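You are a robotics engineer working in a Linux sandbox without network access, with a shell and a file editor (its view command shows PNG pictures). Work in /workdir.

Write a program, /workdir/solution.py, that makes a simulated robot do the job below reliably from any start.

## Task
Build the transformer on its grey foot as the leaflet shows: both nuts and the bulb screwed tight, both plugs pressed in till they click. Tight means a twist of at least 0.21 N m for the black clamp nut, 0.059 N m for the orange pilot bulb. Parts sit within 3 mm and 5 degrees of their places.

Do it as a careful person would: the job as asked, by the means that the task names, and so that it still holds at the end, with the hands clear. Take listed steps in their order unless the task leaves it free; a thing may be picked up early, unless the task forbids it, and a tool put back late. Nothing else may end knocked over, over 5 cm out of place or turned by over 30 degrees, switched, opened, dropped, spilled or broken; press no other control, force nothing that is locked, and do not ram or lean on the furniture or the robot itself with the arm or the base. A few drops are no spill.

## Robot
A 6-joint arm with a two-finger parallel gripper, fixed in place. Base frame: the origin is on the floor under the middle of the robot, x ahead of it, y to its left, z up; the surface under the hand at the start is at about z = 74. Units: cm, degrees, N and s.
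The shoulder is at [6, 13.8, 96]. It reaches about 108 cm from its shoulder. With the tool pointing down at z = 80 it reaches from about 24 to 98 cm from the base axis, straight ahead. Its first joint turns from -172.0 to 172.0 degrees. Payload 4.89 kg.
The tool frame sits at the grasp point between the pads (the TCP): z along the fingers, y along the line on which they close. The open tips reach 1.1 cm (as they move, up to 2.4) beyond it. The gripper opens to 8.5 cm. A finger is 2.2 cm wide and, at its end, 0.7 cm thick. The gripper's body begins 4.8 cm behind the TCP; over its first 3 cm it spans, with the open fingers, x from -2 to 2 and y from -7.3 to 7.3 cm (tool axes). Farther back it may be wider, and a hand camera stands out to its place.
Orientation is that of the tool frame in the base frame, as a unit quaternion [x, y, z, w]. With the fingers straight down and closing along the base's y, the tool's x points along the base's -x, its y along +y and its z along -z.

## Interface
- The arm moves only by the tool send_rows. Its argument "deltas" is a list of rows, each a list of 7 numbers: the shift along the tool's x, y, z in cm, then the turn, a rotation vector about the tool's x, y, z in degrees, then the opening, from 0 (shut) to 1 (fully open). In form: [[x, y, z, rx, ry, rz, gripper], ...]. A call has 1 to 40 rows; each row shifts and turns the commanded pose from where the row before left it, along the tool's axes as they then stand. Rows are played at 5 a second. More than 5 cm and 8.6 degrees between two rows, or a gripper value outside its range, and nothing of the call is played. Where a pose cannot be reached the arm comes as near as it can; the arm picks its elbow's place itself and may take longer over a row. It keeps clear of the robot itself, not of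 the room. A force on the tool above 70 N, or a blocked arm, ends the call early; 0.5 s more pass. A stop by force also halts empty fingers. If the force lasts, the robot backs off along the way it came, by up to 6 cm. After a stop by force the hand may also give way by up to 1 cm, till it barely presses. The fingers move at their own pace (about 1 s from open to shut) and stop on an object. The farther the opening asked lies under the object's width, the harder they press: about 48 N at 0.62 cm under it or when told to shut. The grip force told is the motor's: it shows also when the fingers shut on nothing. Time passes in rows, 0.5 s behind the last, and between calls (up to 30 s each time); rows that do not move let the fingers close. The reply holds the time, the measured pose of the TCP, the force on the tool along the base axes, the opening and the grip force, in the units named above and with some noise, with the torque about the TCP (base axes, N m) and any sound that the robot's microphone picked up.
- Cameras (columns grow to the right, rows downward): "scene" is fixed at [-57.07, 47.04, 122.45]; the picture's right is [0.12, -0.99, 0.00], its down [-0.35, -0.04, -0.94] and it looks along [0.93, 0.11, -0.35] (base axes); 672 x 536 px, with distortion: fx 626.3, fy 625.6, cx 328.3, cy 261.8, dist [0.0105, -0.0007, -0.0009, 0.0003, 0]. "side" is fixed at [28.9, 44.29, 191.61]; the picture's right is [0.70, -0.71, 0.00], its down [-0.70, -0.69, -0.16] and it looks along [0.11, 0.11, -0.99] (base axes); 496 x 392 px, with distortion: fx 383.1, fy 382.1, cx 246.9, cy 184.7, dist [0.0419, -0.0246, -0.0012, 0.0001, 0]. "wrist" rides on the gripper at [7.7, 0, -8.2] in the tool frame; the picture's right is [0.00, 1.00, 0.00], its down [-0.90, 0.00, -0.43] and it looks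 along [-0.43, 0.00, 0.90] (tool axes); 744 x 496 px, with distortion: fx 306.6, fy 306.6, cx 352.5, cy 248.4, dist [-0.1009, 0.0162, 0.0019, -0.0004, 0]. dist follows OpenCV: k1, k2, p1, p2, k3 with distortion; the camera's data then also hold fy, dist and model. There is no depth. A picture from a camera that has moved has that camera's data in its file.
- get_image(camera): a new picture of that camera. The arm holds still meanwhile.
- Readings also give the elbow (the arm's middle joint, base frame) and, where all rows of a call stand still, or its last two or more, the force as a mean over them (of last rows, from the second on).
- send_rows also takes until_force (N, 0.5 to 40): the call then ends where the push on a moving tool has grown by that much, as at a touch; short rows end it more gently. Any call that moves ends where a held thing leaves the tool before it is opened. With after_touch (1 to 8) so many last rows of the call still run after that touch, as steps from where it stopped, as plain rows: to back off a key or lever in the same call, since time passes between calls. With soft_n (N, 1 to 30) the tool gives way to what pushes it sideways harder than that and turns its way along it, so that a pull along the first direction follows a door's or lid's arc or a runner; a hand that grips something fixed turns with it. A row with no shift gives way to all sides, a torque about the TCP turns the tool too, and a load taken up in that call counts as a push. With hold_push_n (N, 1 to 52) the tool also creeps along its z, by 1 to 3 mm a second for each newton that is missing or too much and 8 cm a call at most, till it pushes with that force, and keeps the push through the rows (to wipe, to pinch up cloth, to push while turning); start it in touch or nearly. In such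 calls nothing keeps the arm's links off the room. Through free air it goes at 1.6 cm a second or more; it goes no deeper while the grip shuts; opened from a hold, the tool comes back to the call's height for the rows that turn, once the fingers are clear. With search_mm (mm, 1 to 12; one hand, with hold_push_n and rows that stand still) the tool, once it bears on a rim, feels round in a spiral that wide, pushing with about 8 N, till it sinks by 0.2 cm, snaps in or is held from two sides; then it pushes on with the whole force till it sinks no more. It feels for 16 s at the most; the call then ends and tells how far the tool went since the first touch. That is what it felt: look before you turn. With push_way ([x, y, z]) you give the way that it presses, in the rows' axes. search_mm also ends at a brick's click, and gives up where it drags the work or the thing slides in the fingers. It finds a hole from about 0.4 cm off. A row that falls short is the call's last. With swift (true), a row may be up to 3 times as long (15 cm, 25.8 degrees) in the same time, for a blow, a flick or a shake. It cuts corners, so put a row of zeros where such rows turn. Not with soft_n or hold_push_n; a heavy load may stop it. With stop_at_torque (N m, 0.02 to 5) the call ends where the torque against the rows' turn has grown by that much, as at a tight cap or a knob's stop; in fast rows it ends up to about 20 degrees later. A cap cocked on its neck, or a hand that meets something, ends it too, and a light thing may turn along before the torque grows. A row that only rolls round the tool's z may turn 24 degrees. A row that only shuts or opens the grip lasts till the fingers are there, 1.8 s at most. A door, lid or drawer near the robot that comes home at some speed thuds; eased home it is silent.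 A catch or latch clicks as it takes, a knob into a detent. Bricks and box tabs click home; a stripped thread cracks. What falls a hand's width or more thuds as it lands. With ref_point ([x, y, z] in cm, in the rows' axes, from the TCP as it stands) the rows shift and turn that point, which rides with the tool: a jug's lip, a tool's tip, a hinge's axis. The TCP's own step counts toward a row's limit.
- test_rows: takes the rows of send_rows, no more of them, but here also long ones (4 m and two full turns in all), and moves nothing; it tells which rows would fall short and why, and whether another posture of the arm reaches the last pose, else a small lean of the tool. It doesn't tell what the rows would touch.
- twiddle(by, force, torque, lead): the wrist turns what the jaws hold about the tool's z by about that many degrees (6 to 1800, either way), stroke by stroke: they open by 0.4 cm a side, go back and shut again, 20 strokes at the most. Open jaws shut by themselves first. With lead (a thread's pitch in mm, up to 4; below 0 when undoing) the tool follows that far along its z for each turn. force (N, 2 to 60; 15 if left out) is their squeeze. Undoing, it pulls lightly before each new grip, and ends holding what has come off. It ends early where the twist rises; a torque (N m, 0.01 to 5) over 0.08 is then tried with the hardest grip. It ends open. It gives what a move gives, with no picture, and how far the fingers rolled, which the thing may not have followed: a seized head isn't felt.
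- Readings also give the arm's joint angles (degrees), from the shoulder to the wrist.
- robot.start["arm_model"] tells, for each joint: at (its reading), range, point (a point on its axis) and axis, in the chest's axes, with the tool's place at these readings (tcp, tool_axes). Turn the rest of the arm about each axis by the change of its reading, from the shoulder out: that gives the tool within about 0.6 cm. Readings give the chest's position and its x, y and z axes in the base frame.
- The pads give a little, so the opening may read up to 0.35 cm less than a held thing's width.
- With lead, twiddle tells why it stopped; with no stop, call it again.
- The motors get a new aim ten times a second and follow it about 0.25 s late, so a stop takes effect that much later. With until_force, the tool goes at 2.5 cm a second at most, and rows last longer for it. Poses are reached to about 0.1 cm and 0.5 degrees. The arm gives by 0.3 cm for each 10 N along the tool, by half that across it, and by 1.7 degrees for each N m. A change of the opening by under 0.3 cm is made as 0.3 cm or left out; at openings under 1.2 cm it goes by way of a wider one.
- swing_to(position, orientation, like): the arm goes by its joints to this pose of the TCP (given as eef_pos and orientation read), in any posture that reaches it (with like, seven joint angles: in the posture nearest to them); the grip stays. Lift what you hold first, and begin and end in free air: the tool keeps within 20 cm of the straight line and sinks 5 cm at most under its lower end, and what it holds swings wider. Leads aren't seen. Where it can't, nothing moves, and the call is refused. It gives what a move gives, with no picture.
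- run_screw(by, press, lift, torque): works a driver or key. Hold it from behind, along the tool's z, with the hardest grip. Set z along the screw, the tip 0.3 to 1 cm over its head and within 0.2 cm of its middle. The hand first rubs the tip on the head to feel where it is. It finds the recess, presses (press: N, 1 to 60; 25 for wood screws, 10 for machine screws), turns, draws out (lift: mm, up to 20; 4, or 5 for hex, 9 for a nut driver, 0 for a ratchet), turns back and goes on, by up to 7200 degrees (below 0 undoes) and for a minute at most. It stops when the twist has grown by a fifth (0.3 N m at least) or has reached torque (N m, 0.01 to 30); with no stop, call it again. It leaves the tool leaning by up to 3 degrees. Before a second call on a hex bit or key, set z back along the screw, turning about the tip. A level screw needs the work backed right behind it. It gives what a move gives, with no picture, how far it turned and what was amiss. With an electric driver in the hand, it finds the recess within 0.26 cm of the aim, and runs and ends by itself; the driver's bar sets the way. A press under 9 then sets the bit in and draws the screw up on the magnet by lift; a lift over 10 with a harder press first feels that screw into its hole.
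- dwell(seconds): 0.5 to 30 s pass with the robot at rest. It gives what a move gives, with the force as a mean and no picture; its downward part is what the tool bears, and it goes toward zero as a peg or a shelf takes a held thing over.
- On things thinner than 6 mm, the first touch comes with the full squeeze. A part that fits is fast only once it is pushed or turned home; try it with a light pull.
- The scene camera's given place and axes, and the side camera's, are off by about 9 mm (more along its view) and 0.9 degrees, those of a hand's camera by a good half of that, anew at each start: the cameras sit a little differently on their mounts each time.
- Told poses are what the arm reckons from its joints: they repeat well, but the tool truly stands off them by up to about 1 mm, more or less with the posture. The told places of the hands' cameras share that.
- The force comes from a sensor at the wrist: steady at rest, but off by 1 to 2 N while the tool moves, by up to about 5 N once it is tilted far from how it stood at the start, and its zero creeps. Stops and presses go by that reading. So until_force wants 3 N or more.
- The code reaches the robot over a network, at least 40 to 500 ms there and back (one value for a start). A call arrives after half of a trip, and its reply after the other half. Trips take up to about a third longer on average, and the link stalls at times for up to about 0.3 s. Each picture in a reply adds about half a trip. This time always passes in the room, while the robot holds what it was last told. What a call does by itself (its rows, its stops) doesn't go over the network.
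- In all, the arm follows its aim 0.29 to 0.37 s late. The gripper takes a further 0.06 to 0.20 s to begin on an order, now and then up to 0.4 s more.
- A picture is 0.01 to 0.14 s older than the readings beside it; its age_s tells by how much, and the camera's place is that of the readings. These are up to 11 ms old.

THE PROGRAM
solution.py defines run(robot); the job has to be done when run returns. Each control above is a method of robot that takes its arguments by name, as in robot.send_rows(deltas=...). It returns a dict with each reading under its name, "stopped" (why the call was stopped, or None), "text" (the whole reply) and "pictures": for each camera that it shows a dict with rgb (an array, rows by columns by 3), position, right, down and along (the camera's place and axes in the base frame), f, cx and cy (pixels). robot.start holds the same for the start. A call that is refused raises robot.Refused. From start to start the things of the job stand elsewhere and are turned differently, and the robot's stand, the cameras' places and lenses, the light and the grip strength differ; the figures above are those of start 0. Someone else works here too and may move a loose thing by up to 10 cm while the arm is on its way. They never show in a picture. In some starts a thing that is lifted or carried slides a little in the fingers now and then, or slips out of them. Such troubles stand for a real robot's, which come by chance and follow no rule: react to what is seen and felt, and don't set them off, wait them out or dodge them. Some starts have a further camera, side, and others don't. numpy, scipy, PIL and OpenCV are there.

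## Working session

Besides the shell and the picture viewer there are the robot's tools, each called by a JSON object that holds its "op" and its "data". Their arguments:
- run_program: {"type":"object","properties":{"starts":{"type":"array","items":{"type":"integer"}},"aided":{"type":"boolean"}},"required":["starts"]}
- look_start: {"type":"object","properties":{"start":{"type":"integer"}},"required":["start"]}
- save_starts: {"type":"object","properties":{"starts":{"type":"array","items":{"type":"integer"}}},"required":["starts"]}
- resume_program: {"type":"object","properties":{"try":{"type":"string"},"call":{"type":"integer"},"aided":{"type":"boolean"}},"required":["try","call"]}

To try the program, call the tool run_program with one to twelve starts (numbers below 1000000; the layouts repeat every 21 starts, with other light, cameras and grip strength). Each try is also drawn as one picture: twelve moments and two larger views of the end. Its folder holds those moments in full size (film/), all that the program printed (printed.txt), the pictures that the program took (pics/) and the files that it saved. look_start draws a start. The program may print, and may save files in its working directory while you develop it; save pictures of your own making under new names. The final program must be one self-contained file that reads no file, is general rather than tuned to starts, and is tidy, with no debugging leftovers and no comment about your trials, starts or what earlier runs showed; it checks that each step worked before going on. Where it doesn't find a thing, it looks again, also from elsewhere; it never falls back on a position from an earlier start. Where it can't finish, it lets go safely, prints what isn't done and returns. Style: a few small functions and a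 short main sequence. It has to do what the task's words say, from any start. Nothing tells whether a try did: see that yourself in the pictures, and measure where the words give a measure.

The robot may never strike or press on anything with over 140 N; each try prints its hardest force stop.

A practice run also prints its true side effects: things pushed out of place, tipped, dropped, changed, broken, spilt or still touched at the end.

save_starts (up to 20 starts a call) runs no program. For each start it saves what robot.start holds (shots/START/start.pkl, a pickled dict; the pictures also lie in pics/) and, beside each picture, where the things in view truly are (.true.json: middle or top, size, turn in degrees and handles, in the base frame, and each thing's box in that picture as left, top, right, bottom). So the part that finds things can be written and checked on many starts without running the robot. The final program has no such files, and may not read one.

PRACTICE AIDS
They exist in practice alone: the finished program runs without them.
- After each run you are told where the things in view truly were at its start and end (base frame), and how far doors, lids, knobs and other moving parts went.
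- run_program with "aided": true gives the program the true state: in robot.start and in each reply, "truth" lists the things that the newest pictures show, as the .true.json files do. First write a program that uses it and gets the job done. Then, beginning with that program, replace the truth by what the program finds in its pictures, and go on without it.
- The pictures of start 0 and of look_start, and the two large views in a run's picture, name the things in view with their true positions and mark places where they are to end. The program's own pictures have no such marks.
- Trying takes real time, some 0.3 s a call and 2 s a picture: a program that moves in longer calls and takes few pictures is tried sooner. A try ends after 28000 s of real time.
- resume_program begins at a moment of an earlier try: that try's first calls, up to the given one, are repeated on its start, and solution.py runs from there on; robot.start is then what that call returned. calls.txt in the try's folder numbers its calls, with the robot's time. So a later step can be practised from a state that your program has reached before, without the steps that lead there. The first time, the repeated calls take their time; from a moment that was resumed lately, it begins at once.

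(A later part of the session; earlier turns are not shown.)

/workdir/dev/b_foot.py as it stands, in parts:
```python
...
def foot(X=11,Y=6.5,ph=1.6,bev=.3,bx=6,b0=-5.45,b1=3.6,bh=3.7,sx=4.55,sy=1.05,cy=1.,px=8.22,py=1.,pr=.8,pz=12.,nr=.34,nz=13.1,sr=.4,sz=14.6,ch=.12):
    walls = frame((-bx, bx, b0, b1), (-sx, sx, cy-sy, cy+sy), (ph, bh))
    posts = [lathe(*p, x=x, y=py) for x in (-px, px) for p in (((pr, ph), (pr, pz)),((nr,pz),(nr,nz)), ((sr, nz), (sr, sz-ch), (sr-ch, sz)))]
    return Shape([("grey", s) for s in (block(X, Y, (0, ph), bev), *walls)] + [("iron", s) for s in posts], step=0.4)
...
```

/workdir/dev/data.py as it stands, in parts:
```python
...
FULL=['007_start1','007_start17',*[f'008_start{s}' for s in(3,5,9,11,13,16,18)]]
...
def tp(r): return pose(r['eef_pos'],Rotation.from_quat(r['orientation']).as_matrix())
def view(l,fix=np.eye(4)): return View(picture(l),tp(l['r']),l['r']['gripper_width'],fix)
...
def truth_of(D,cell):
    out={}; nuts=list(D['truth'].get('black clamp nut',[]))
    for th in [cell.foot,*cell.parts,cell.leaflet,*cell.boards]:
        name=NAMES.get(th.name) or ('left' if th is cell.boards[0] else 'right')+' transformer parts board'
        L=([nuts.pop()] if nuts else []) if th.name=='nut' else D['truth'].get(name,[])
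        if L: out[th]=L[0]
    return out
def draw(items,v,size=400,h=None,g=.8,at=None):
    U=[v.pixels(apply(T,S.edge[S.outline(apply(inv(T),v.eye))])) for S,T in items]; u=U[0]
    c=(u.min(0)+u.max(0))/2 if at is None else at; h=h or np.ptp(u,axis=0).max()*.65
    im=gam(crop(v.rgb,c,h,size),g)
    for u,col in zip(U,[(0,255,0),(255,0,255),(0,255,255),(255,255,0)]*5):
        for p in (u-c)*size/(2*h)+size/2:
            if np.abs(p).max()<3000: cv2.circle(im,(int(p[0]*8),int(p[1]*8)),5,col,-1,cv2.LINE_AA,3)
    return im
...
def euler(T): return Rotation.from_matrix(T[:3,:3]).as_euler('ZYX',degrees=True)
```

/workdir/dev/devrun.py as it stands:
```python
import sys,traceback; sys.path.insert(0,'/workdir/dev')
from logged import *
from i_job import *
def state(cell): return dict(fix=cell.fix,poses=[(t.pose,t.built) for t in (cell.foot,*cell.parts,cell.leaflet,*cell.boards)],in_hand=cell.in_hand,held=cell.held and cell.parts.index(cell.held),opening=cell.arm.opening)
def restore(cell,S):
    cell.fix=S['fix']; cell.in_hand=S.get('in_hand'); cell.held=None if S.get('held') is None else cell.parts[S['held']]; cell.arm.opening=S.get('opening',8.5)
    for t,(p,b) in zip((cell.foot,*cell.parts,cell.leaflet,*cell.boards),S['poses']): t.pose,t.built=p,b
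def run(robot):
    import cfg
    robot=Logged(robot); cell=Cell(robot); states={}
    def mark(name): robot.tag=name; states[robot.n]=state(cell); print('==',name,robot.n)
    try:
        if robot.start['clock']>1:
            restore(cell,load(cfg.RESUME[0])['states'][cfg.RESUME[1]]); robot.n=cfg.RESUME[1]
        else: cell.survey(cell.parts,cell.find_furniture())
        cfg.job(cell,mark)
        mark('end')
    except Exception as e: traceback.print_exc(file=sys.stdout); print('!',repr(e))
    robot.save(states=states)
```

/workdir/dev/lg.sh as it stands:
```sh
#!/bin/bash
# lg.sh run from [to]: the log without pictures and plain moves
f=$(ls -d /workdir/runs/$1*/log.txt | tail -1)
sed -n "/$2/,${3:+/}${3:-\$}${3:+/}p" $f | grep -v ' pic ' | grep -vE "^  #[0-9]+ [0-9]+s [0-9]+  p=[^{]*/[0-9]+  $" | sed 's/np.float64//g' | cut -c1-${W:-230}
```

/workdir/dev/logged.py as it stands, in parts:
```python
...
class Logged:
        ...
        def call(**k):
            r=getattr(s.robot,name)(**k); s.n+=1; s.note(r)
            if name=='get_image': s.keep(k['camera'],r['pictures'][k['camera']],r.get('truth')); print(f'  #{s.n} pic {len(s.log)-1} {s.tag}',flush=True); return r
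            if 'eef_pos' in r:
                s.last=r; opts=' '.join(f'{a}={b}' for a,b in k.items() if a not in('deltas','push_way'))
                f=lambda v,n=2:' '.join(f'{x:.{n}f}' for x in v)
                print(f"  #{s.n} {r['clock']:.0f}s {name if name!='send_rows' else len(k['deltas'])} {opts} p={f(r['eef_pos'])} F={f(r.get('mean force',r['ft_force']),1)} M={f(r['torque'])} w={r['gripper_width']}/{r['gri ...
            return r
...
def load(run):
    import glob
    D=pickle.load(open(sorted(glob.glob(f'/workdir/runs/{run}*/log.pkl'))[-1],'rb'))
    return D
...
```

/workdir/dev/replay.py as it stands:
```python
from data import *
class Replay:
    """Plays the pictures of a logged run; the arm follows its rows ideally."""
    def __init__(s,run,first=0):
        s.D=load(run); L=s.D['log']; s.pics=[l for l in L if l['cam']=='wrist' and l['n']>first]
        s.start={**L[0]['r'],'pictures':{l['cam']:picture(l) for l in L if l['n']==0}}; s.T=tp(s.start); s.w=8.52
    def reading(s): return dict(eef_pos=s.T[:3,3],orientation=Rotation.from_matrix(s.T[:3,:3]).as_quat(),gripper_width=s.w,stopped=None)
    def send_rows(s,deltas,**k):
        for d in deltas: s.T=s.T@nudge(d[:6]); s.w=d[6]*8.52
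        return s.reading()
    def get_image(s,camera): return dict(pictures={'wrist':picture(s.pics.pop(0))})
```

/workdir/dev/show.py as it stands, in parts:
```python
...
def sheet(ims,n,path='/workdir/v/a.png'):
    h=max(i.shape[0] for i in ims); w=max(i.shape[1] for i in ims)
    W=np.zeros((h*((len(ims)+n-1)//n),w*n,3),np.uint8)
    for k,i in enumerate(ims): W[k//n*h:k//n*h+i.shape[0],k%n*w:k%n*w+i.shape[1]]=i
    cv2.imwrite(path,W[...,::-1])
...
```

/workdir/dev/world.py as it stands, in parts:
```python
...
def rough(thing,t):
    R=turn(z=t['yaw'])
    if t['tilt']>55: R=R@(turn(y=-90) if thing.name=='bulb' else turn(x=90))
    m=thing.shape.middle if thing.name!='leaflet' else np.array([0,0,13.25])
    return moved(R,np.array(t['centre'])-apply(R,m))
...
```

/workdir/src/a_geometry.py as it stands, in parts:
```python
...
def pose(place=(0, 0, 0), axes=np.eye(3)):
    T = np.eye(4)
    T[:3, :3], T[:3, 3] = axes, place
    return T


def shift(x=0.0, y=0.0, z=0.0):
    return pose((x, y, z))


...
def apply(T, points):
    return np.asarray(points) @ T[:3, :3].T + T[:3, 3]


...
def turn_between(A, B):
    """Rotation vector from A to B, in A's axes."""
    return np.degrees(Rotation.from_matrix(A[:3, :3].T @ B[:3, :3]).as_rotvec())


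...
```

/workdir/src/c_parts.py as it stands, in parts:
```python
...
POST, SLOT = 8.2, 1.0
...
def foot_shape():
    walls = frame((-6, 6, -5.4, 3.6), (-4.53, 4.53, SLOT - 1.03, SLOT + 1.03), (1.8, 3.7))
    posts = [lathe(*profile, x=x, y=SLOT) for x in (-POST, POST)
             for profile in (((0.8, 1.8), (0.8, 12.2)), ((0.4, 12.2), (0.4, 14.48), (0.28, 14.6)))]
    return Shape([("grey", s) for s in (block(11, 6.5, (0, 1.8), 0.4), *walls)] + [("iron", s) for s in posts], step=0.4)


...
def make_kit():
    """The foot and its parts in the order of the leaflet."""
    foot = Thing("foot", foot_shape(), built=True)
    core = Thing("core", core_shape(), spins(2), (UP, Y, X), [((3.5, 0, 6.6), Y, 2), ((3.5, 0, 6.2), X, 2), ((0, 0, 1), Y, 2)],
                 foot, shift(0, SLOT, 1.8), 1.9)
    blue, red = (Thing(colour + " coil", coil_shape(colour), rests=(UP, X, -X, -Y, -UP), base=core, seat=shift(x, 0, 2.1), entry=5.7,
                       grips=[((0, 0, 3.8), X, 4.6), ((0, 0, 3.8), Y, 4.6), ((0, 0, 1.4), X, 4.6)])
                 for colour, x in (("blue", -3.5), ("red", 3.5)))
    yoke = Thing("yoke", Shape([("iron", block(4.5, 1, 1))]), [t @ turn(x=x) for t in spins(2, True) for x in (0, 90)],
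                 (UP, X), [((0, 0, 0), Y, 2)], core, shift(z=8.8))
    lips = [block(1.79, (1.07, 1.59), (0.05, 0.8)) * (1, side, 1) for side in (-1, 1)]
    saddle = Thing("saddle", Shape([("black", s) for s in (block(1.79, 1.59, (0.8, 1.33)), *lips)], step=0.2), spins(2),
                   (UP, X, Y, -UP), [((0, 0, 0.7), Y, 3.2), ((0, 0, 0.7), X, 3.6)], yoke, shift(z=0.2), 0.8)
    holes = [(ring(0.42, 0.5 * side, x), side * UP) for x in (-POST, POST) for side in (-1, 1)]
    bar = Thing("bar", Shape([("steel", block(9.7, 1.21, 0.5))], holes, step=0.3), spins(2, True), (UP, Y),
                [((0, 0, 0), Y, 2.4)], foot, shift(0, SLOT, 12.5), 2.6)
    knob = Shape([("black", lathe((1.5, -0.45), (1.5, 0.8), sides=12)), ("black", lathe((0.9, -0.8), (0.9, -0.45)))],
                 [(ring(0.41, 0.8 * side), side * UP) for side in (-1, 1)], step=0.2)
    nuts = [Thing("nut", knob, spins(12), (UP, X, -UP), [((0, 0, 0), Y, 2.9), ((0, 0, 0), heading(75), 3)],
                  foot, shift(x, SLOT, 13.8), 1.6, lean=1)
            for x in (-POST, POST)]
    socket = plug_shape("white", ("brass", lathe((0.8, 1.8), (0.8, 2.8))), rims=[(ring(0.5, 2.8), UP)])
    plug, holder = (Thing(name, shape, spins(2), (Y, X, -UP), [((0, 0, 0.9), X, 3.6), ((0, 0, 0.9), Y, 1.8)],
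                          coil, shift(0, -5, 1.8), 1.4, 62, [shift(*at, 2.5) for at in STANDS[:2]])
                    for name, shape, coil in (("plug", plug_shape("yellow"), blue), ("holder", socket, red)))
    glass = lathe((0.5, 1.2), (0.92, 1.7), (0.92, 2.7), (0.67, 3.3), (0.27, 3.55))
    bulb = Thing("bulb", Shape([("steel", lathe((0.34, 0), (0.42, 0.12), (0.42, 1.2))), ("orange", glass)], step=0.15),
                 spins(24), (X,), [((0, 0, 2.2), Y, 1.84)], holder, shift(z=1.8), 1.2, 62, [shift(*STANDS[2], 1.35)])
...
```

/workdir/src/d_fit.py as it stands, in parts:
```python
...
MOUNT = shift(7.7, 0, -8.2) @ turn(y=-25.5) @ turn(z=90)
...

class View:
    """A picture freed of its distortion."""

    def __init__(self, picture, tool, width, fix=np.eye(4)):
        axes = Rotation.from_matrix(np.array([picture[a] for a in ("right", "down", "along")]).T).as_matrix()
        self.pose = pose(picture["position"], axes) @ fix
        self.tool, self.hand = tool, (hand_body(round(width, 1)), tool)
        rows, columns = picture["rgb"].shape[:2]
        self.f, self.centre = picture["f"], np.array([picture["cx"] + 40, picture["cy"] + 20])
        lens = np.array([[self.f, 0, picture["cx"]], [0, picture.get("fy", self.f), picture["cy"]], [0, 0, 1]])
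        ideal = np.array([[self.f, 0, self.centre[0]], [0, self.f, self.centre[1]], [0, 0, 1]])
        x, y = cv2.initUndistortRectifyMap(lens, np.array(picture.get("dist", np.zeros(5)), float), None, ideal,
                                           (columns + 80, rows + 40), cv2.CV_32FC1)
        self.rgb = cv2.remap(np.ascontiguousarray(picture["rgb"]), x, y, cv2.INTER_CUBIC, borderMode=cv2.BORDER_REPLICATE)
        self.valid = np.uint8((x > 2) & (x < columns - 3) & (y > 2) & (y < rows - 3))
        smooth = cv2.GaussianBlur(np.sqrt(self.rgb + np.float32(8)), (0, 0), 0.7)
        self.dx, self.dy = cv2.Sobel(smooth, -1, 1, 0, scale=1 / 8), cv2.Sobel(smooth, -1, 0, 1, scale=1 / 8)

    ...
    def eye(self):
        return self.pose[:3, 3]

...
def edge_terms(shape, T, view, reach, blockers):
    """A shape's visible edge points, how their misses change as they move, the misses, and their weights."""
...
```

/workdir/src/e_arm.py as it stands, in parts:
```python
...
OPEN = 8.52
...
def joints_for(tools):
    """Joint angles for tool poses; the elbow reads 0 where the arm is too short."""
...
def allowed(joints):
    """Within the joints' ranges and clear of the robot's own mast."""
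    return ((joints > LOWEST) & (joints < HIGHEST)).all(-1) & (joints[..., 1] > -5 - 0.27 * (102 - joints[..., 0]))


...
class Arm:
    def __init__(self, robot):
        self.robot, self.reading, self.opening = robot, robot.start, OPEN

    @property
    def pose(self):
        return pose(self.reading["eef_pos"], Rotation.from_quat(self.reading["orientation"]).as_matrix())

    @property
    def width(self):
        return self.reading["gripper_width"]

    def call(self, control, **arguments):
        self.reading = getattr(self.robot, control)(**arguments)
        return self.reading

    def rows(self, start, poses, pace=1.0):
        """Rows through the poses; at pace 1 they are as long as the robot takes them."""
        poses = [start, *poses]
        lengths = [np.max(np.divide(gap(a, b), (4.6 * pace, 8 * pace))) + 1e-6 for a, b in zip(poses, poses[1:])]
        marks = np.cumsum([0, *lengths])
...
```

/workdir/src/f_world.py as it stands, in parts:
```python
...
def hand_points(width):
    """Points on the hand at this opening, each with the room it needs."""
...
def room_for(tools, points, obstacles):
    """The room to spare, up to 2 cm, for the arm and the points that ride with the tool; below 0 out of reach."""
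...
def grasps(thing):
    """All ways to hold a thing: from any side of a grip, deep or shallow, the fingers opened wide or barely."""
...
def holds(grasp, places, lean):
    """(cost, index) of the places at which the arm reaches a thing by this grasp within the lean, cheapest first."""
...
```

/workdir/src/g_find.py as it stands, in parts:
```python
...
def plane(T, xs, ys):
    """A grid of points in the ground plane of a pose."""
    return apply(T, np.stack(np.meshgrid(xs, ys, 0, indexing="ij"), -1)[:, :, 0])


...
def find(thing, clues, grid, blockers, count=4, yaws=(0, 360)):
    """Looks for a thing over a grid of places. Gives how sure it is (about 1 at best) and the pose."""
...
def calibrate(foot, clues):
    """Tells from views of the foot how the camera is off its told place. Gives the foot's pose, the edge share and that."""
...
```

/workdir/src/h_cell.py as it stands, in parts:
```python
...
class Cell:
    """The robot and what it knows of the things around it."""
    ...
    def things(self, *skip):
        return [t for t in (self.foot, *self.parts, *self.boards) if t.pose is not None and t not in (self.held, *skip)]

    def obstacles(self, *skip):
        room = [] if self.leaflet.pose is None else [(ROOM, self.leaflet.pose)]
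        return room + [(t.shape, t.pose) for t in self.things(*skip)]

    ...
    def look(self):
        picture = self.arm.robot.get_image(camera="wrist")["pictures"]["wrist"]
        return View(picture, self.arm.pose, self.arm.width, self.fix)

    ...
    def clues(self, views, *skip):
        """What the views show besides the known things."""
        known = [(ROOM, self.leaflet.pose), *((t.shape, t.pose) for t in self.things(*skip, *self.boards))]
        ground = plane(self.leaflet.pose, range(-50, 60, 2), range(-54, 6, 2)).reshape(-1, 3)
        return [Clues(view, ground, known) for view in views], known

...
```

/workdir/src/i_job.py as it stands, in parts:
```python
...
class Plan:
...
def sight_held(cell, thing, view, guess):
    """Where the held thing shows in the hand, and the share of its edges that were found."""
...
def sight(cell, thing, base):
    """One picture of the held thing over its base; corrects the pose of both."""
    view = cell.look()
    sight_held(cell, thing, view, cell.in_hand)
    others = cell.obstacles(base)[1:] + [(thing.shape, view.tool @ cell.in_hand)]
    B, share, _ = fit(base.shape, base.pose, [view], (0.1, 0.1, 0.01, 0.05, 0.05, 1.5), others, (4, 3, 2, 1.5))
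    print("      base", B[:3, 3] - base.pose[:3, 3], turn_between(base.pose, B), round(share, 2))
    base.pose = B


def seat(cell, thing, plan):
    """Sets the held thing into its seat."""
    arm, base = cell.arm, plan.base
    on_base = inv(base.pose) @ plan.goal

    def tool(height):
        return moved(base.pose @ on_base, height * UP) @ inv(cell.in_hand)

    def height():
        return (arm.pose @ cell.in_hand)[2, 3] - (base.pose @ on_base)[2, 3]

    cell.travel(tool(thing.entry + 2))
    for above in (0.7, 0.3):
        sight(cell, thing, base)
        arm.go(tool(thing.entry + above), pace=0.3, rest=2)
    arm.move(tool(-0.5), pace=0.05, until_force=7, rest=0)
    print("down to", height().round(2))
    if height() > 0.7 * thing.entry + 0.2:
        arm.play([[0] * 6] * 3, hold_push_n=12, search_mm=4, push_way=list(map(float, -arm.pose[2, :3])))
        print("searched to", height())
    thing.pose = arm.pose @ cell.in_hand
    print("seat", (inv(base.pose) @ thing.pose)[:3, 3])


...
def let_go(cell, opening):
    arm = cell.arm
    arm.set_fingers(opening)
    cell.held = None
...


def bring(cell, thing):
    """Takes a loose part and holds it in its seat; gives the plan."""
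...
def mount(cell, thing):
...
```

View /workdir/v/a.png

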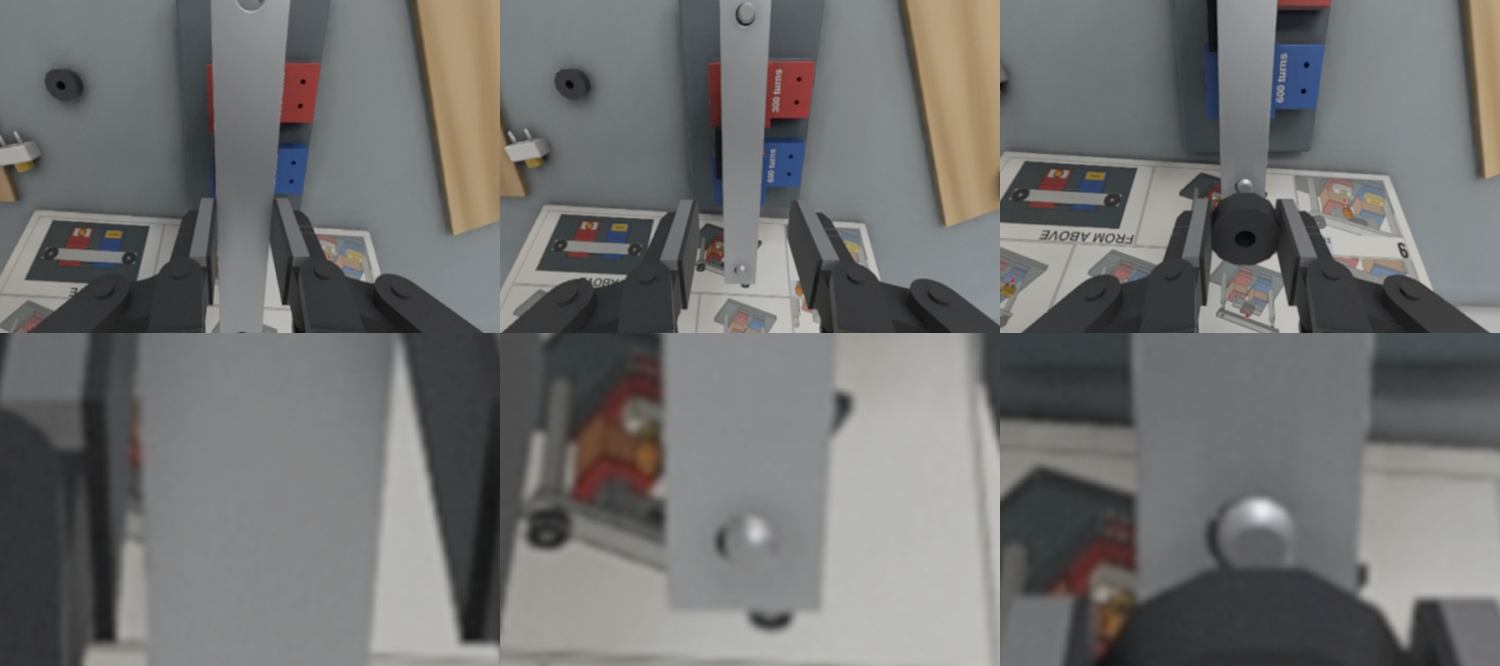

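```bash
cd /workdir && python - <<'E'
p='src/c_parts.py'; s=open(p).read()
s=s.replace("shift(x, 0, 2.1), entry=5.7","shift(x, 0, 2), entry=5.8").replace("shift(0, SLOT, 12.5), 2.6","shift(0, SLOT, 12.7), 2.4").replace("shift(x, SLOT, 13.8), 1.6","shift(x, SLOT, 14), 1.4").replace("(1.8, 3.7))","(1.8, 3.75))")
open(p,'w').write(s)
p='src/i_job.py'; s=open(p).read()
s=s.replace("    sight_held(cell, thing, view, cell.in_hand)\n","    cell.in_hand = sight_held(cell, thing, view, cell.in_hand)[0]\n")
s=s.replace("if height() > 0.7 * thing.entry + 0.2:","if height() > 0.35:").replace("search_mm=4","search_mm=3")
open(p,'w').write(s)
E
cat > dev/cfg.py <<'E'
from i_job import *
RESUME=('012_start18',154)
def job(cell,mark):
    for p in cell.parts[:6]:
        if not p.built: mark(p.name); mount(cell,p)
    mark('nut'); bring(cell,cell.parts[6]); mark('twiddle')
    for k in range(3):
        r=cell.arm.call('twiddle',by=720,force=20,torque=0.3,lead=1.25); print(r['text'][:500].replace('\n',' | ') if k==0 else '')
        cell.look()
E
```

```text
(no output)
```

{"op": "resume_program", "data": {"try": "runs/012_start18", "call": 154, "aided": true}}

```text
start 18: the program ran to its end; ended at 531 s after 46 calls; force stops 0; side effects: none; picture: runs/013_start18/film.png
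truly, at the start (base frame, cm): transformer foot middle [70.4, 11.0, 81.3], turned -176.0 degrees; iron core middle [56.6, 33.6, 78.8], turned -51.0 degrees; blue coil middle [96.3, 40.0, 76.6], turned 52.0 degrees; red coil middle [48.9, -40.8, 77.2], turned -79.0 degrees; iron yoke middle [57.0, 44.9, 75.9], turned -144.0 degrees; rubber saddle middle [41.7, 13.1, 74.7], turned -168.0 degrees; clamp bar middle [73.2, 47.5, 76.2], turned -59.0 degrees; black clamp nut middle [73.8, -39.1, 75.7], turned 157.0 degrees; black clamp nut middle [68.1, -7.1, 74.8], turned -12.0 degrees; yellow link plug middle [77.8, -44.8, 74.9], turned 161.0 degrees; white bulb holder middle [75.5, -13.8, 74.9], turned 104.0 degrees; orange pilot bulb middle [60.6, -28.6, 75.8], turned -86.0 degrees; left transformer parts board middle [62.9, 41.3, 74.8], turned -59.0 degrees; transformer leaflet middle [93.1, 7.0, 87.3], turned -90.0 degrees
truly, at the end (base frame, cm): transformer foot middle [70.4, 11.0, 81.3], turned -176.0 degrees; iron core middle [70.5, 10.0, 79.7], turned 4.0 degrees; blue coil middle [73.8, 12.1, 80.4], turned -176.0 degrees; red coil middle [66.8, 11.6, 80.4], turned -176.0 degrees; iron yoke middle [70.5, 9.7, 84.6], turned -176.0 degrees; rubber saddle middle [70.3, 9.7, 85.5], turned -176.0 degrees; clamp bar middle [70.5, 10.0, 86.7], turned 4.0 degrees; black clamp nut middle [73.8, -39.1, 75.7], turned 157.0 degrees; black clamp nut middle [78.6, 10.6, 88.0], turned 27.0 degrees; yellow link plug middle [77.8, -44.8, 74.9], turned 161.0 degrees; white bulb holder middle [75.5, -13.8, 74.9], turned 104.0 degrees; orange pilot bulb middle [60.6, -28.6, 75.8], turned -86.0 degrees; transformer leaflet middle [93.1, 7.0, 87.3], turned -90.0 degrees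; left transformer parts board middle [62.9, 41.3, 74.8], turned -59.0 degrees; right transformer parts board middle [66.6, -28.8, 75.2], turned -88.0 degrees
```

```bash
cd /workdir && W=520 dev/lg.sh 013 '== bar'
```

```text
== bar 154
take bar shift [0.01 1.1 ] 0.87 lean 4.0 grasp [ 0.    0.   -1.98] [ 0. -1.  0.] [0. 0. 1.] 4.0 foot
  #163 318s 3 until_force=8 p=73.19 47.38 78.25 F=-0.6 0.2 0.4 M=-0.03 -0.09 0.01 w=3.97/0  
   off [-0.01 -0.02 -0.01] [-0.08 -0.12  0.03]
   held [-0.04 -0.01  0.03] [-0.01 -0.   -0.02] 0.88
   held [-0.02 -0.1   0.08] [-0.09 -0.15  0.06] 0.86
      base [ 0.11 -0.03 -0.  ] [ 0.    0.   -0.14] 0.53
   held [ 0.01  0.02 -0.02] [ 0.04 -0.02  0.12] 0.78
      base [-0.03  0.03 -0.  ] [0.   0.   0.11] 0.58
  #172 331s 14 until_force=7 p=70.57 9.99 88.83 F=-0.8 -0.2 0.4 M=0.05 -0.15 0.02 w=2.39/38 stopped in row 14: touch 
down to -0.06
seat [-0.02  0.99 12.64]
built [ 0.02  1.01 12.71] [-0.21  0.17  0.03] 0.82
== nut 175
take nut shift [0.01 0.23] 0.85 lean 0.0 grasp [-0.    0.    1.65] [0. 1. 0.] [ 0.  0. -1.] 4.5 foot
  #184 349s 3 until_force=8 p=68.11 -7.19 76.58 F=-0.8 -0.1 0.1 M=0.02 -0.12 0.00 w=4.51/0  
   off [-0.01  0.   -0.03] [-0.23  0.07  0.06]
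   held [-0.06 -0.04  0.07] [-0.03 -0.03  0.  ] 0.73
   held [-0.04 -0.06  0.12] [-0.07  0.09 -0.  ] 0.79
      base [-0.05 -0.01 -0.  ] [ 0.01 -0.    0.15] 0.62
   held [-0.   -0.02  0.02] [-0.02 -0.38 -0.01] 0.88
      base [-0.    0.02  0.  ] [-0.    0.   -0.13] 0.61
  #193 360s 10 until_force=7 p=78.64 10.57 90.59 F=-0.6 0.1 0.9 M=0.02 -0.11 -0.03 w=2.79/38 stopped in row 8: touch 
down to 0.68
  #194 366s 3 hold_push_n=12 search_mm=3 p=78.64 10.57 90.59 F=-2.0 0.4 7.7 M=-0.01 -0.09 -0.02 w=2.79/38 stopped in row 3: it sank and bears again, or is held from two sides {'the tool went since the first touch': [0.01, 0.0, 0.0]}
searched to 0.6801793346019167
seat [-8.19  0.98 14.68]
== twiddle 194
  #195 421s twiddle by=720 force=20 torque=0.3 lead=1.25 p=78.59 10.57 90.45 F=-0.3 0.0 -0.3 M=0.00 -0.06 0.01 w=4.2/0  {'fingers rolled': 720.0, 'strokes': 6}
clock: 420.6 | eef_pos: [78.59, 10.57, 90.45] | orientation: [-0.039, 0.999, -0.002, -0.006] | ft_force: [-0.4, 0.0, -0.2] | mean force: [-0.29, 0.03, -0.31] | torque: [0.0, -0.06, 0.01] | gripper_width: 4.2 | grip_force: 0.0 | joint angles: [-2.1, 37.9, 0.0, 74.3, 111.5, 90.3, -6.7] | elbow: [32.1, -0.3, 129.53] | chest position: [0.02, -0.0, 96.01] | chest axes: [[1.0, 0.0, 0.0], [0.0, 1.0, 0.0], [0.0, 0.0, 1.0]] | fingers rolled: 720.0 | strokes: 6
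  #197 476s twiddle by=720 force=20 torque=0.3 lead=1.25 p=78.62 10.58 90.28 F=-0.3 -0.1 -0.4 M=0.02 -0.06 0.01 w=4.2/0  {'fingers rolled': 720.0, 'strokes': 6}

  #199 531s twiddle by=720 force=20 torque=0.3 lead=1.25 p=78.65 10.57 90.14 F=-1.0 0.0 -0.5 M=-0.02 -0.16 0.00 w=4.2/0  {'fingers rolled': 720.0, 'strokes': 6}

== end 200
```

```bash
cd /workdir
cat > dev/cfg.py <<'E'
from i_job import *
RESUME=('013_start18',200)
def screw(cell,**k):
    for _ in range(4):
        r=cell.arm.call('twiddle',**k)
        if r['stopped']: print(r['text'][:600].replace('\n',' | ')); break
def job(cell,mark):
    arm=cell.arm; n1,n2,plug,holder,bulb=cell.parts[6:]
    screw(cell,by=720,force=20,torque=0.3,lead=1.25)
    n1.pose=cell.foot.pose@n1.seat; n1.built=True; let_go(cell,4.5)
    mark('nut2'); bring(cell,n2); mark('twiddle2')
    screw(cell,by=1800,force=20,torque=0.3,lead=1.25)
    n2.pose=cell.foot.pose@n2.seat; n2.built=True; let_go(cell,4.5)
    mark('plug'); mount(cell,plug)
    mark('holder'); mount(cell,holder)
E
sed -i 's/if height() > 0.35:/if height() > 0.35 + 0.4 * (thing.name == "nut"):/' src/i_job.py
```

```text
(no output)
```

{"op": "resume_program", "data": {"try": "runs/013_start18", "call": 200, "aided": true}}

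```text
start 18: the program ran to its end; ended at 811 s after 53 calls; force stops 0; side effects: none; picture: runs/014_start18/film.png
truly, at the start (base frame, cm): transformer foot middle [70.4, 11.0, 81.3], turned -176.0 degrees; iron core middle [56.6, 33.6, 78.8], turned -51.0 degrees; blue coil middle [96.3, 40.0, 76.6], turned 52.0 degrees; red coil middle [48.9, -40.8, 77.2], turned -79.0 degrees; iron yoke middle [57.0, 44.9, 75.9], turned -144.0 degrees; rubber saddle middle [41.7, 13.1, 74.7], turned -168.0 degrees; clamp bar middle [73.2, 47.5, 76.2], turned -59.0 degrees; black clamp nut middle [73.8, -39.1, 75.7], turned 157.0 degrees; black clamp nut middle [68.1, -7.1, 74.8], turned -12.0 degrees; yellow link plug middle [77.8, -44.8, 74.9], turned 161.0 degrees; white bulb holder middle [75.5, -13.8, 74.9], turned 104.0 degrees; orange pilot bulb middle [60.6, -28.6, 75.8], turned -86.0 degrees; left transformer parts board middle [62.9, 41.3, 74.8], turned -59.0 degrees; transformer leaflet middle [93.1, 7.0, 87.3], turned -90.0 degrees
truly, at the end (base frame, cm): transformer foot middle [70.4, 11.0, 81.3], turned -176.0 degrees; iron core middle [70.4, 9.9, 79.7], turned 4.0 degrees; blue coil middle [73.7, 12.1, 80.4], turned -176.0 degrees; red coil middle [66.8, 11.6, 80.4], turned -176.0 degrees; iron yoke middle [70.4, 9.7, 84.6], turned -176.0 degrees; rubber saddle middle [70.3, 9.7, 85.5], turned -176.0 degrees; clamp bar middle [70.5, 10.0, 86.7], turned 4.0 degrees; black clamp nut middle [62.2, 9.4, 88.0], turned 95.0 degrees; black clamp nut middle [78.6, 10.6, 88.0], turned 13.0 degrees; yellow link plug middle [73.5, 15.2, 80.4], turned 3.0 degrees; white bulb holder middle [75.5, -13.8, 74.9], turned 104.0 degrees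; orange pilot bulb middle [60.6, -28.6, 75.8], turned -86.0 degrees; right transformer parts board middle [66.6, -28.8, 75.2], turned -88.0 degrees; transformer leaflet middle [93.1, 7.0, 87.3], turned -90.0 degrees
! Trouble('no way to take the holder')
```

```bash
cd /workdir && W=620 dev/lg.sh 014 '#'
```

```text
  #201 545s twiddle by=720 force=20 torque=0.3 lead=1.25 p=78.66 10.55 90.13 F=-0.6 -0.1 -0.3 M=0.03 -0.08 0.00 w=4.2/0 the twist at the wrist rose to the torque asked for {'fingers rolled': 7.0, 'strokes': 2}
clock: 545.3 | eef_pos: [78.66, 10.55, 90.13] | orientation: [0.073, 0.997, -0.001, -0.004] | ft_force: [-0.6, -0.1, -0.2] | mean force: [-0.55, -0.07, -0.31] | torque: [0.03, -0.08, 0.0] | gripper_width: 4.2 | grip_force: 0.1 | joint angles: [-2.2, 38.1, 0.0, 74.5, 112.0, 90.1, 6.2] | elbow: [32.22, -0.3, 129.5] | chest position: [0.02, -0.0, 96.01] | chest axes: [[1.0, 0.0, 0.0], [0.0, 1.0, 0.0], [0.0, 0.0, 1.0]] | fingers rolled: 7.0 | strokes: 2 | stopped: the twist at the wrist rose to the torque asked for
== nut2 203
take nut shift [0.   0.56] 0.89 lean 1.0 grasp [-0.    0.    1.65] [0. 1. 0.] [ 0.  0. -1.] 4.5 foot
  #212 569s 3 until_force=8 p=73.85 -39.24 77.42 F=-0.5 -0.2 0.0 M=0.06 -0.10 0.01 w=4.47/0  
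   off [ 0.05 -0.02 -0.02] [-0.17 -0.26 -0.43]
   held [-0.09 -0.06  0.07] [-0.06  0.44  0.01] 0.74
   held [-0.18 -0.05  0.04] [-0.06  0.44  0.  ] 0.83
      base [ 0.15 -0.06 -0.  ] [ 0.01  0.   -0.35] 0.73
   held [-0.03 -0.02  0.03] [-0.   -0.32 -0.02] 0.89
      base [0.09 0.04 0.  ] [0.   0.   0.27] 0.69
  #221 581s 10 until_force=7 p=62.35 9.45 91.14 F=-0.7 0.1 -0.1 M=0.01 -0.11 0.01 w=2.79/38 stopped in row 5: touch 
down to 1.26
  #222 584s 3 hold_push_n=12 search_mm=3 p=62.20 9.41 90.51 F=-1.8 1.2 7.5 M=0.01 -0.15 0.02 w=2.79/38 stopped in row 3: it sank and bears again, or is held from two sides {'the tool went since the first touch': [-0.18, -0.03, -0.65]}
searched to 0.629964829121505
seat [ 8.36  0.99 14.63]
== twiddle2 222
  #223 652s twiddle by=1800 force=20 torque=0.3 lead=1.25 p=62.23 9.41 90.25 F=-0.8 -0.4 -0.2 M=0.09 -0.11 0.00 w=4.2/0  {'fingers rolled': 1060.0, 'strokes': 7}
  #224 718s twiddle by=1800 force=20 torque=0.3 lead=1.25 p=62.23 9.42 90.02 F=-0.9 -0.4 -0.4 M=0.05 -0.12 0.00 w=4.2/0  {'fingers rolled': 900.0, 'strokes': 6}
  #225 753s twiddle by=1800 force=20 torque=0.3 lead=1.25 p=62.26 9.42 89.97 F=-0.7 -0.1 -0.6 M=0.03 -0.11 0.00 w=4.2/0 the twist at the wrist rose to the torque asked for {'fingers rolled': 204.0, 'strokes': 4}
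clock: 753.2 | eef_pos: [62.26, 9.42, 89.97] | orientation: [0.138, 0.99, -0.001, -0.003] | ft_force: [-0.7, -0.1, -0.6] | mean force: [-0.74, -0.15, -0.57] | torque: [0.03, -0.11, 0.0] | gripper_width: 4.2 | grip_force: 0.0 | joint angles: [-4.1, 18.2, 0.0, 106.2, 124.0, 90.0, 11.9] | elbow: [19.3, -0.19, 136.4] | chest position: [0.02, -0.0, 96.01] | chest axes: [[1.0, 0.0, 0.0], [0.0, 1.0, 0.0], [0.0, 0.0, 1.0]] | fingers rolled: 204.0 | strokes: 4 | stopped: the twist at the wrist rose to the torque asked for
== plug 227
take plug shift [0.02 0.61] 0.84 lean 45.0 grasp [ 0.   -1.61  2.51] [-1.  0.  0.] [ 0.    0.71 -0.71] 5.2 blue coil
  #236 775s 3 until_force=8 p=78.62 -42.68 76.51 F=-1.6 -1.9 -1.2 M=0.10 -0.14 0.07 w=5.21/0  
   off [-0.01 -0.03  0.02] [ 0.02  0.29 -0.15]
   held [-0.06 -0.05  0.02] [ 0.18  0.04 -0.15] 0.78
   held [-0.21  0.02 -0.03] [-0.02  1.38 -0.03] 0.92
      base [ 0.08 -0.02  0.  ] [-0.01 -0.    0.5 ] 0.93
   held [-0.05  0.01  0.09] [ 0.05 -0.41 -0.07] 0.85
      base [-0.   -0.01  0.  ] [-0.   -0.01 -0.16] 0.94
  #245 790s 10 until_force=7 p=73.47 16.93 82.99 F=-1.3 -2.1 1.0 M=0.11 -0.18 0.18 w=3.59/38 stopped in row 7: touch 
down to 0.97
  #246 800s 3 hold_push_n=12 search_mm=3 p=73.34 16.85 82.60 F=-1.0 -2.0 6.9 M=0.12 -0.18 0.23 w=3.59/38 stopped in row 3: it sank and bears again, or is held from two sides {'the tool went since the first touch': [-0.14, -0.1, -0.39]}
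searched to 0.5767619179125347
seat [ 0.05 -4.93  2.38]
built [ 0.06 -4.94  2.37] [ 0.    0.79 -0.28] 0.84
== holder 249
Traceback (most recent call last):
  File "/workdir/dev/devrun.py", line 16, in run
    cfg.job(cell,mark)
    ~~~~~~~^^^^^^^^^^^
  File "/workdir/dev/cfg.py", line 15, in job
    mark('holder'); mount(cell,holder)
                    ~~~~~^^^^^^^^^^^^^
  File "/workdir/src/i_job.py", line 132, in mount
    finish(cell, thing, bring(cell, thing))
                        ~~~~~^^^^^^^^^^^^^
  File "/workdir/src/i_job.py", line 113, in bring
    plan = choose(cell, thing)
  File "/workdir/src/i_job.py", line 28, in choose
    raise Trouble(f"no way to take the {thing.name}")
a_geometry.Trouble: no way to take the holder
! Trouble('no way to take the holder')
```

```bash
cd /workdir/dev && cat > /tmp/t.py <<'E'
import sys; sys.path.insert(0,'/workdir/dev')
from replay import *
D=load('011_start18'); l=[l for l in D['log'] if l['cam']=='wrist'][0]; M=inv(tp(l['r']))@view(l).pose; print((inv(MOUNT)@M)[:3,3],turn_between(MOUNT,M),l['r'])
D=load('014_start18')
for l in D['log']:
    if l['cam']=='wrist' and l['n']>200:
        T=view(l).pose@inv(M); d=inv(tp(l['r']))@T; print(l['n'],d[:3,3],turn_between(np.eye(4),d),l['pic'].get('age_s'))
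E
OMP_NUM_THREADS=1 python /tmp/t.py; grep -E '#(21[4-9]|220) ' ../runs/014_start18/log.txt
```

```text
[-0.04  0.04 -0.01] [-0.11 -0.07  0.05] {'eef_pos': [59.15, 13.93, 100.7], 'orientation': [0.001, 1.0, 0.0, -0.001], 'gripper_width': 8.53, 'clock': 0.0}
205 [-0.05  0.02  0.01] [-0.12  0.14  0.03] 0.102
207 [0.08 0.12 0.03] [-0.16  0.14  0.03] 0.075
210 [ 0.07 -0.04  0.02] [-0.02  0.09  0.08] 0.076
214 [ 0.09 -0.03  0.03] [0.04 0.06 0.12] 0.081
217 [-0.   -0.02 -0.01] [0.04 0.02 0.01] 0.086
219 [-0.   -0.03 -0.02] [-0.03  0.05  0.03] 0.085
229 [-0.01  0.11 -0.01] [-0.08  0.09  0.08] 0.105
231 [ 0.08 -0.04  0.01] [0.06 0.09 0.01] 0.09
234 [ 0.13 -0.01  0.07] [-0.02  0.13  0.06] 0.085
238 [ 0.14 -0.03  0.08] [ 0.    0.03 -0.01] 0.101
241 [-0.07  0.08  0.06] [-0.07  0.07 -0.01] 0.094
243 [-0.07  0.09  0.09] [0.06 0.15 0.11] 0.083
249 [-0.07  0.1   0.1 ] [-0.02  0.11 -0.01] 0.09
251 [0.06 0.1  0.03] [-0.12  0.12 -0.01] 0.104
253 [0.12 0.13 0.01] [-0.07  0.13 -0.08] 0.108
  #214 pic 4 nut2
  #215 572s 4  p=73.87 -39.19 81.43 F=-0.7 -0.3 -0.7 M=0.06 -0.10 -0.01 w=2.83/37  
  #216 576s 14  p=62.60 9.47 93.09 F=-0.8 0.0 -0.5 M=0.11 -0.08 0.01 w=2.83/38  
  #217 pic 5 nut2
  #218 578s 3  p=62.28 9.38 91.95 F=-0.5 -0.3 0.0 M=0.04 -0.09 0.01 w=2.83/38  
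  #219 pic 6 nut2
  #220 579s 3  p=62.37 9.45 91.53 F=-0.6 -0.2 -0.2 M=0.05 -0.09 0.01 w=2.83/38  
```

```bash
cd /workdir/dev && cat > /tmp/t.py <<'E'
import sys; sys.path.insert(0,'/workdir/dev')
from replay import *
D=load('014_start18'); p=D['log'][3]['pic']; print({k:v for k,v in p.items() if k!='png'})
for run in FULL[:7]:
    cell=Cell(Fake); D=load(run); tr=truth_of(D,cell); L=[l for l in D['log'] if l['cam']=='wrist' and l['tag'] in('foot','wide','survey')]; out=run
    for mode in (0,1):
        V=[view(l) for l in L]
        if mode:
            for v in V: v.pose=v.tool@MOUNT
        for th in (cell.foot,cell.leaflet): th.pose=rough(th,tr[th])
        T,q,fix=calibrate(cell.foot,cell.clues(V[3:7],cell.foot)[0])
        for v in V[:3]+V[7:]: v.pose=v.pose@fix
        T,q,f2=fit(cell.foot.shape,T,V,(1,1,.1,.05,.05,3),(),(3,2,2,1.5),slack=(.5,.5,.8,1,1,1))
        r=np.concatenate([np.abs(m[w>.5]) for v in V for _,_,m,w in [edge_terms(cell.foot.shape,T,v,2.5,())]])
        out+=f' | q {q:.3f} res {np.median(r):.3f} {T[:3,3]-cell.foot.pose[:3,3]}'
    d=np.array([np.r_[(inv(tp(l['r'])@MOUNT)@view(l).pose)[:3,3],turn_between(tp(l['r'])@MOUNT,view(l).pose)] for l in D['log'] if l['cam']=='wrist'])
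    print(out,d.mean(0),d.std(0))
E
OMP_NUM_THREADS=1 python /tmp/t.py
```

```text
{'position': array([ 68.84, -45.27,  90.61]), 'right': array([-0.76,  0.65, -0.  ]), 'down': array([0.58, 0.68, 0.44]), 'along': array([ 0.29,  0.34, -0.9 ]), 'f': 306.6, 'cx': 352.5, 'cy': 248.4, 'fy': 306.6, 'dist': array([-0.1 ,  0.02,  0.  , -0.  ,  0.  ]), 'model': 'radial', 'age_s': 0.076}
007_start1 | q 0.827 res 0.273 [-0.04  0.08  0.08] | q 0.821 res 0.320 [ 0.   -0.    0.06] [ 0.    0.03  0.01 -0.01 -0.01 -0.  ] [0.05 0.03 0.02 0.07 0.07 0.05]
007_start17 | q 0.868 res 0.277 [-0.12 -0.08  0.1 ] | q 0.855 res 0.320 [-0.04 -0.07  0.02] [-0.03 -0.01  0.01 -0.02  0.03 -0.04] [0.05 0.04 0.03 0.09 0.07 0.06]
008_start3 | q 0.843 res 0.286 [-0.04 -0.14  0.1 ] | q 0.852 res 0.263 [-0.   -0.08  0.03] [ 0.01  0.04 -0.02  0.05  0.03 -0.03] [0.05 0.04 0.03 0.07 0.07 0.05]
008_start5 | q 0.819 res 0.314 [-0.05  0.01  0.02] | q 0.814 res 0.366 [-0.01  0.02 -0.08] [-0.02  0.02  0.    0.05 -0.    0.02] [0.04 0.04 0.03 0.07 0.08 0.06]
008_start9 | q 0.776 res 0.369 [-0.06  0.12  0.06] | q 0.772 res 0.395 [-0.09  0.05 -0.02] [ 0.02  0.02 -0.02 -0.   -0.01  0.03] [0.06 0.05 0.03 0.05 0.07 0.06]
008_start11 | q 0.856 res 0.266 [-0.02  0.01  0.15] | q 0.843 res 0.351 [-0.02  0.08  0.06] [ 0.01  0.02 -0.02  0.02  0.01  0.02] [0.05 0.04 0.02 0.05 0.05 0.05]
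008_start13 | q 0.881 res 0.282 [ 0.05 -0.04  0.09] | q 0.882 res 0.315 [ 0.04 -0.05  0.  ] [-0.02  0.02  0.16  0.05  0.07 -0.08] [0.03 0.03 0.02 0.07 0.07 0.05]
```

```bash
cd /workdir && python - <<'E'
p='src/e_arm.py'; s=open(p).read()
s=s.replace('''        self.robot, self.reading, self.opening = robot, robot.start, OPEN

    @property
    def pose(self):
        return pose(self.reading["eef_pos"], Rotation.from_quat(self.reading["orientation"]).as_matrix())
''','''        self.robot, self.reading, self.opening = robot, robot.start, OPEN
        self.error, self.mounts = np.eye(4), []

    @property
    def told(self):
        return pose(self.reading["eef_pos"], Rotation.from_quat(self.reading["orientation"]).as_matrix())

    @property
    def pose(self):
        return self.told @ self.error

    def picture(self):
        """A picture of the hand's camera. From here on the tool's pose is reckoned so that it agrees with the camera's."""
        picture = self.robot.get_image(camera="wrist")["pictures"]["wrist"]
        self.mounts.append(inv(self.told) @ camera_pose(picture))
        self.error = self.mounts[-1] @ inv(np.mean(self.mounts[:20], axis=0))
        return picture
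''')
open(p,'w').write(s)
p='src/d_fit.py'; s=open(p).read()
s=s.replace('''        axes = Rotation.from_matrix(np.array([picture[a] for a in ("right", "down", "along")]).T).as_matrix()
        self.pose = pose(picture["position"], axes) @ fix
''','''        self.pose = camera_pose(picture) @ fix
''')
s=s.replace('''class View:''','''def camera_pose(picture):
    return pose(picture["position"], Rotation.from_matrix(np.array([picture[a] for a in ("right", "down", "along")]).T).as_matrix())


class View:''')
open(p,'w').write(s)
p='src/h_cell.py'; s=open(p).read()
s=s.replace('''        picture = self.arm.robot.get_image(camera="wrist")["pictures"]["wrist"]
''','''        picture = self.arm.picture()
''')
open(p,'w').write(s)
p='dev/devrun.py'; s=open(p).read()
s=s.replace("opening=cell.arm.opening)","opening=cell.arm.opening,mounts=cell.arm.mounts[:20],error=cell.arm.error)").replace("    for t,(p,b) in zip","    cell.arm.mounts=list(S.get('mounts',[MOUNT]*20)); cell.arm.error=S.get('error',np.eye(4))\n    for t,(p,b) in zip")
open(p,'w').write(s)
E
cd dev; cat > why.py <<'E'
from replay import *
from devrun import *
import collections
run,n,k=sys.argv[1],int(sys.argv[2]),int(sys.argv[3])
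D=load(run); cell=Cell(Fake); restore(cell,D['states'][n]); cell.arm.reading=D['log'][-1]['r']; th=cell.parts[k]
V=[view(l,cell.fix) for l in D['log'][-2:]]; cl,known=cell.clues(V,th); sp=apply(th.pose,th.shape.middle)
m,th.pose=find(th,cl,plane(pose((*sp[:2],74)),*[np.arange(-14,14,.5)]*2),known,2)
print(m,th.pose[:3,3],euler(th.pose),apply(inv(cell.leaflet.pose),th.pose[:3,3]))
obs=cell.obstacles(th); names=['room']+[t.name for t in cell.things(th)]+['bench']
def culprit(tools,pts):
    if not allowed(joints_for(tools)).all(): return 'reach'
    r=[room_for(tools,pts,[o]).min() for o in obs]; b=room_for(tools,pts,[]).min()
    return '' if min(r)>=0 else 'bench' if b<0 else names[np.argmin(r)]+' %.1f'%min(r)
for gname,goals in (('seat',[th.base.pose@th.seat]),('stand',[cell.boards[1].pose@T for T in th.stands])):
    cnt=collections.Counter()
    if not goals: continue
    A=np.array([th.pose@t for t in th.twins]); B=np.array([G@t for G in goals for t in th.twins])
    for g in grasps(th):
        a=holds(g,A,62); b=holds(g,B,th.lean)
        if not(a and b): continue
        r=[]
        for P,h in ((A,a),(B,b)):
            tool=P[h[0][1]]@g.pose; r.append(culprit(np.array([tool@shift(z=-k) for k in (0,2,5)]),hand_points(g.opening)))
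        cnt[(r[0],r[1].split(' ')[0])]+=1
    print(gname,sorted(cnt.items())[:40])
sheet([draw([(th.shape,th.pose)],v,400,h=120) for v in V],2)
E
OMP_NUM_THREADS=1 python why.py 014_start18 249 9
```

```text
0.9826107665474174 [ 74.87 -13.99  74.95] [103.94   0.29  89.43] [ 20.93 -18.52   0.83]
seat [(('board -0.3', ''), 2), (('board -0.4', ''), 2), (('board -0.5', ''), 2), (('board -0.5', 'red'), 6), (('reach', ''), 8), (('reach', 'red'), 4), (('reach', 'yoke'), 12), (('room -3.0', ''), 2), (('room -3.0', 'red'), 2), (('room -3.2', ''), 2), (('room -3.2', 'red'), 2), (('room -3.3', 'yoke'), 4), (('room -3.5', 'yoke'), 4), (('room -3.8', ''), 2), (('room -3.8', 'red'), 2), (('room -4.0', 'yoke'), 4), (('room -5.1', 'yoke'), 8), (('room -5.6', 'yoke'), 4)]
stand [(('reach', ''), 24), (('room -3.0', ''), 4), (('room -3.2', ''), 4), (('room -3.3', ''), 4), (('room -3.5', ''), 4), (('room -3.8', ''), 4), (('room -4.0', ''), 4), (('room -5.1', ''), 8), (('room -5.6', ''), 4)]
```

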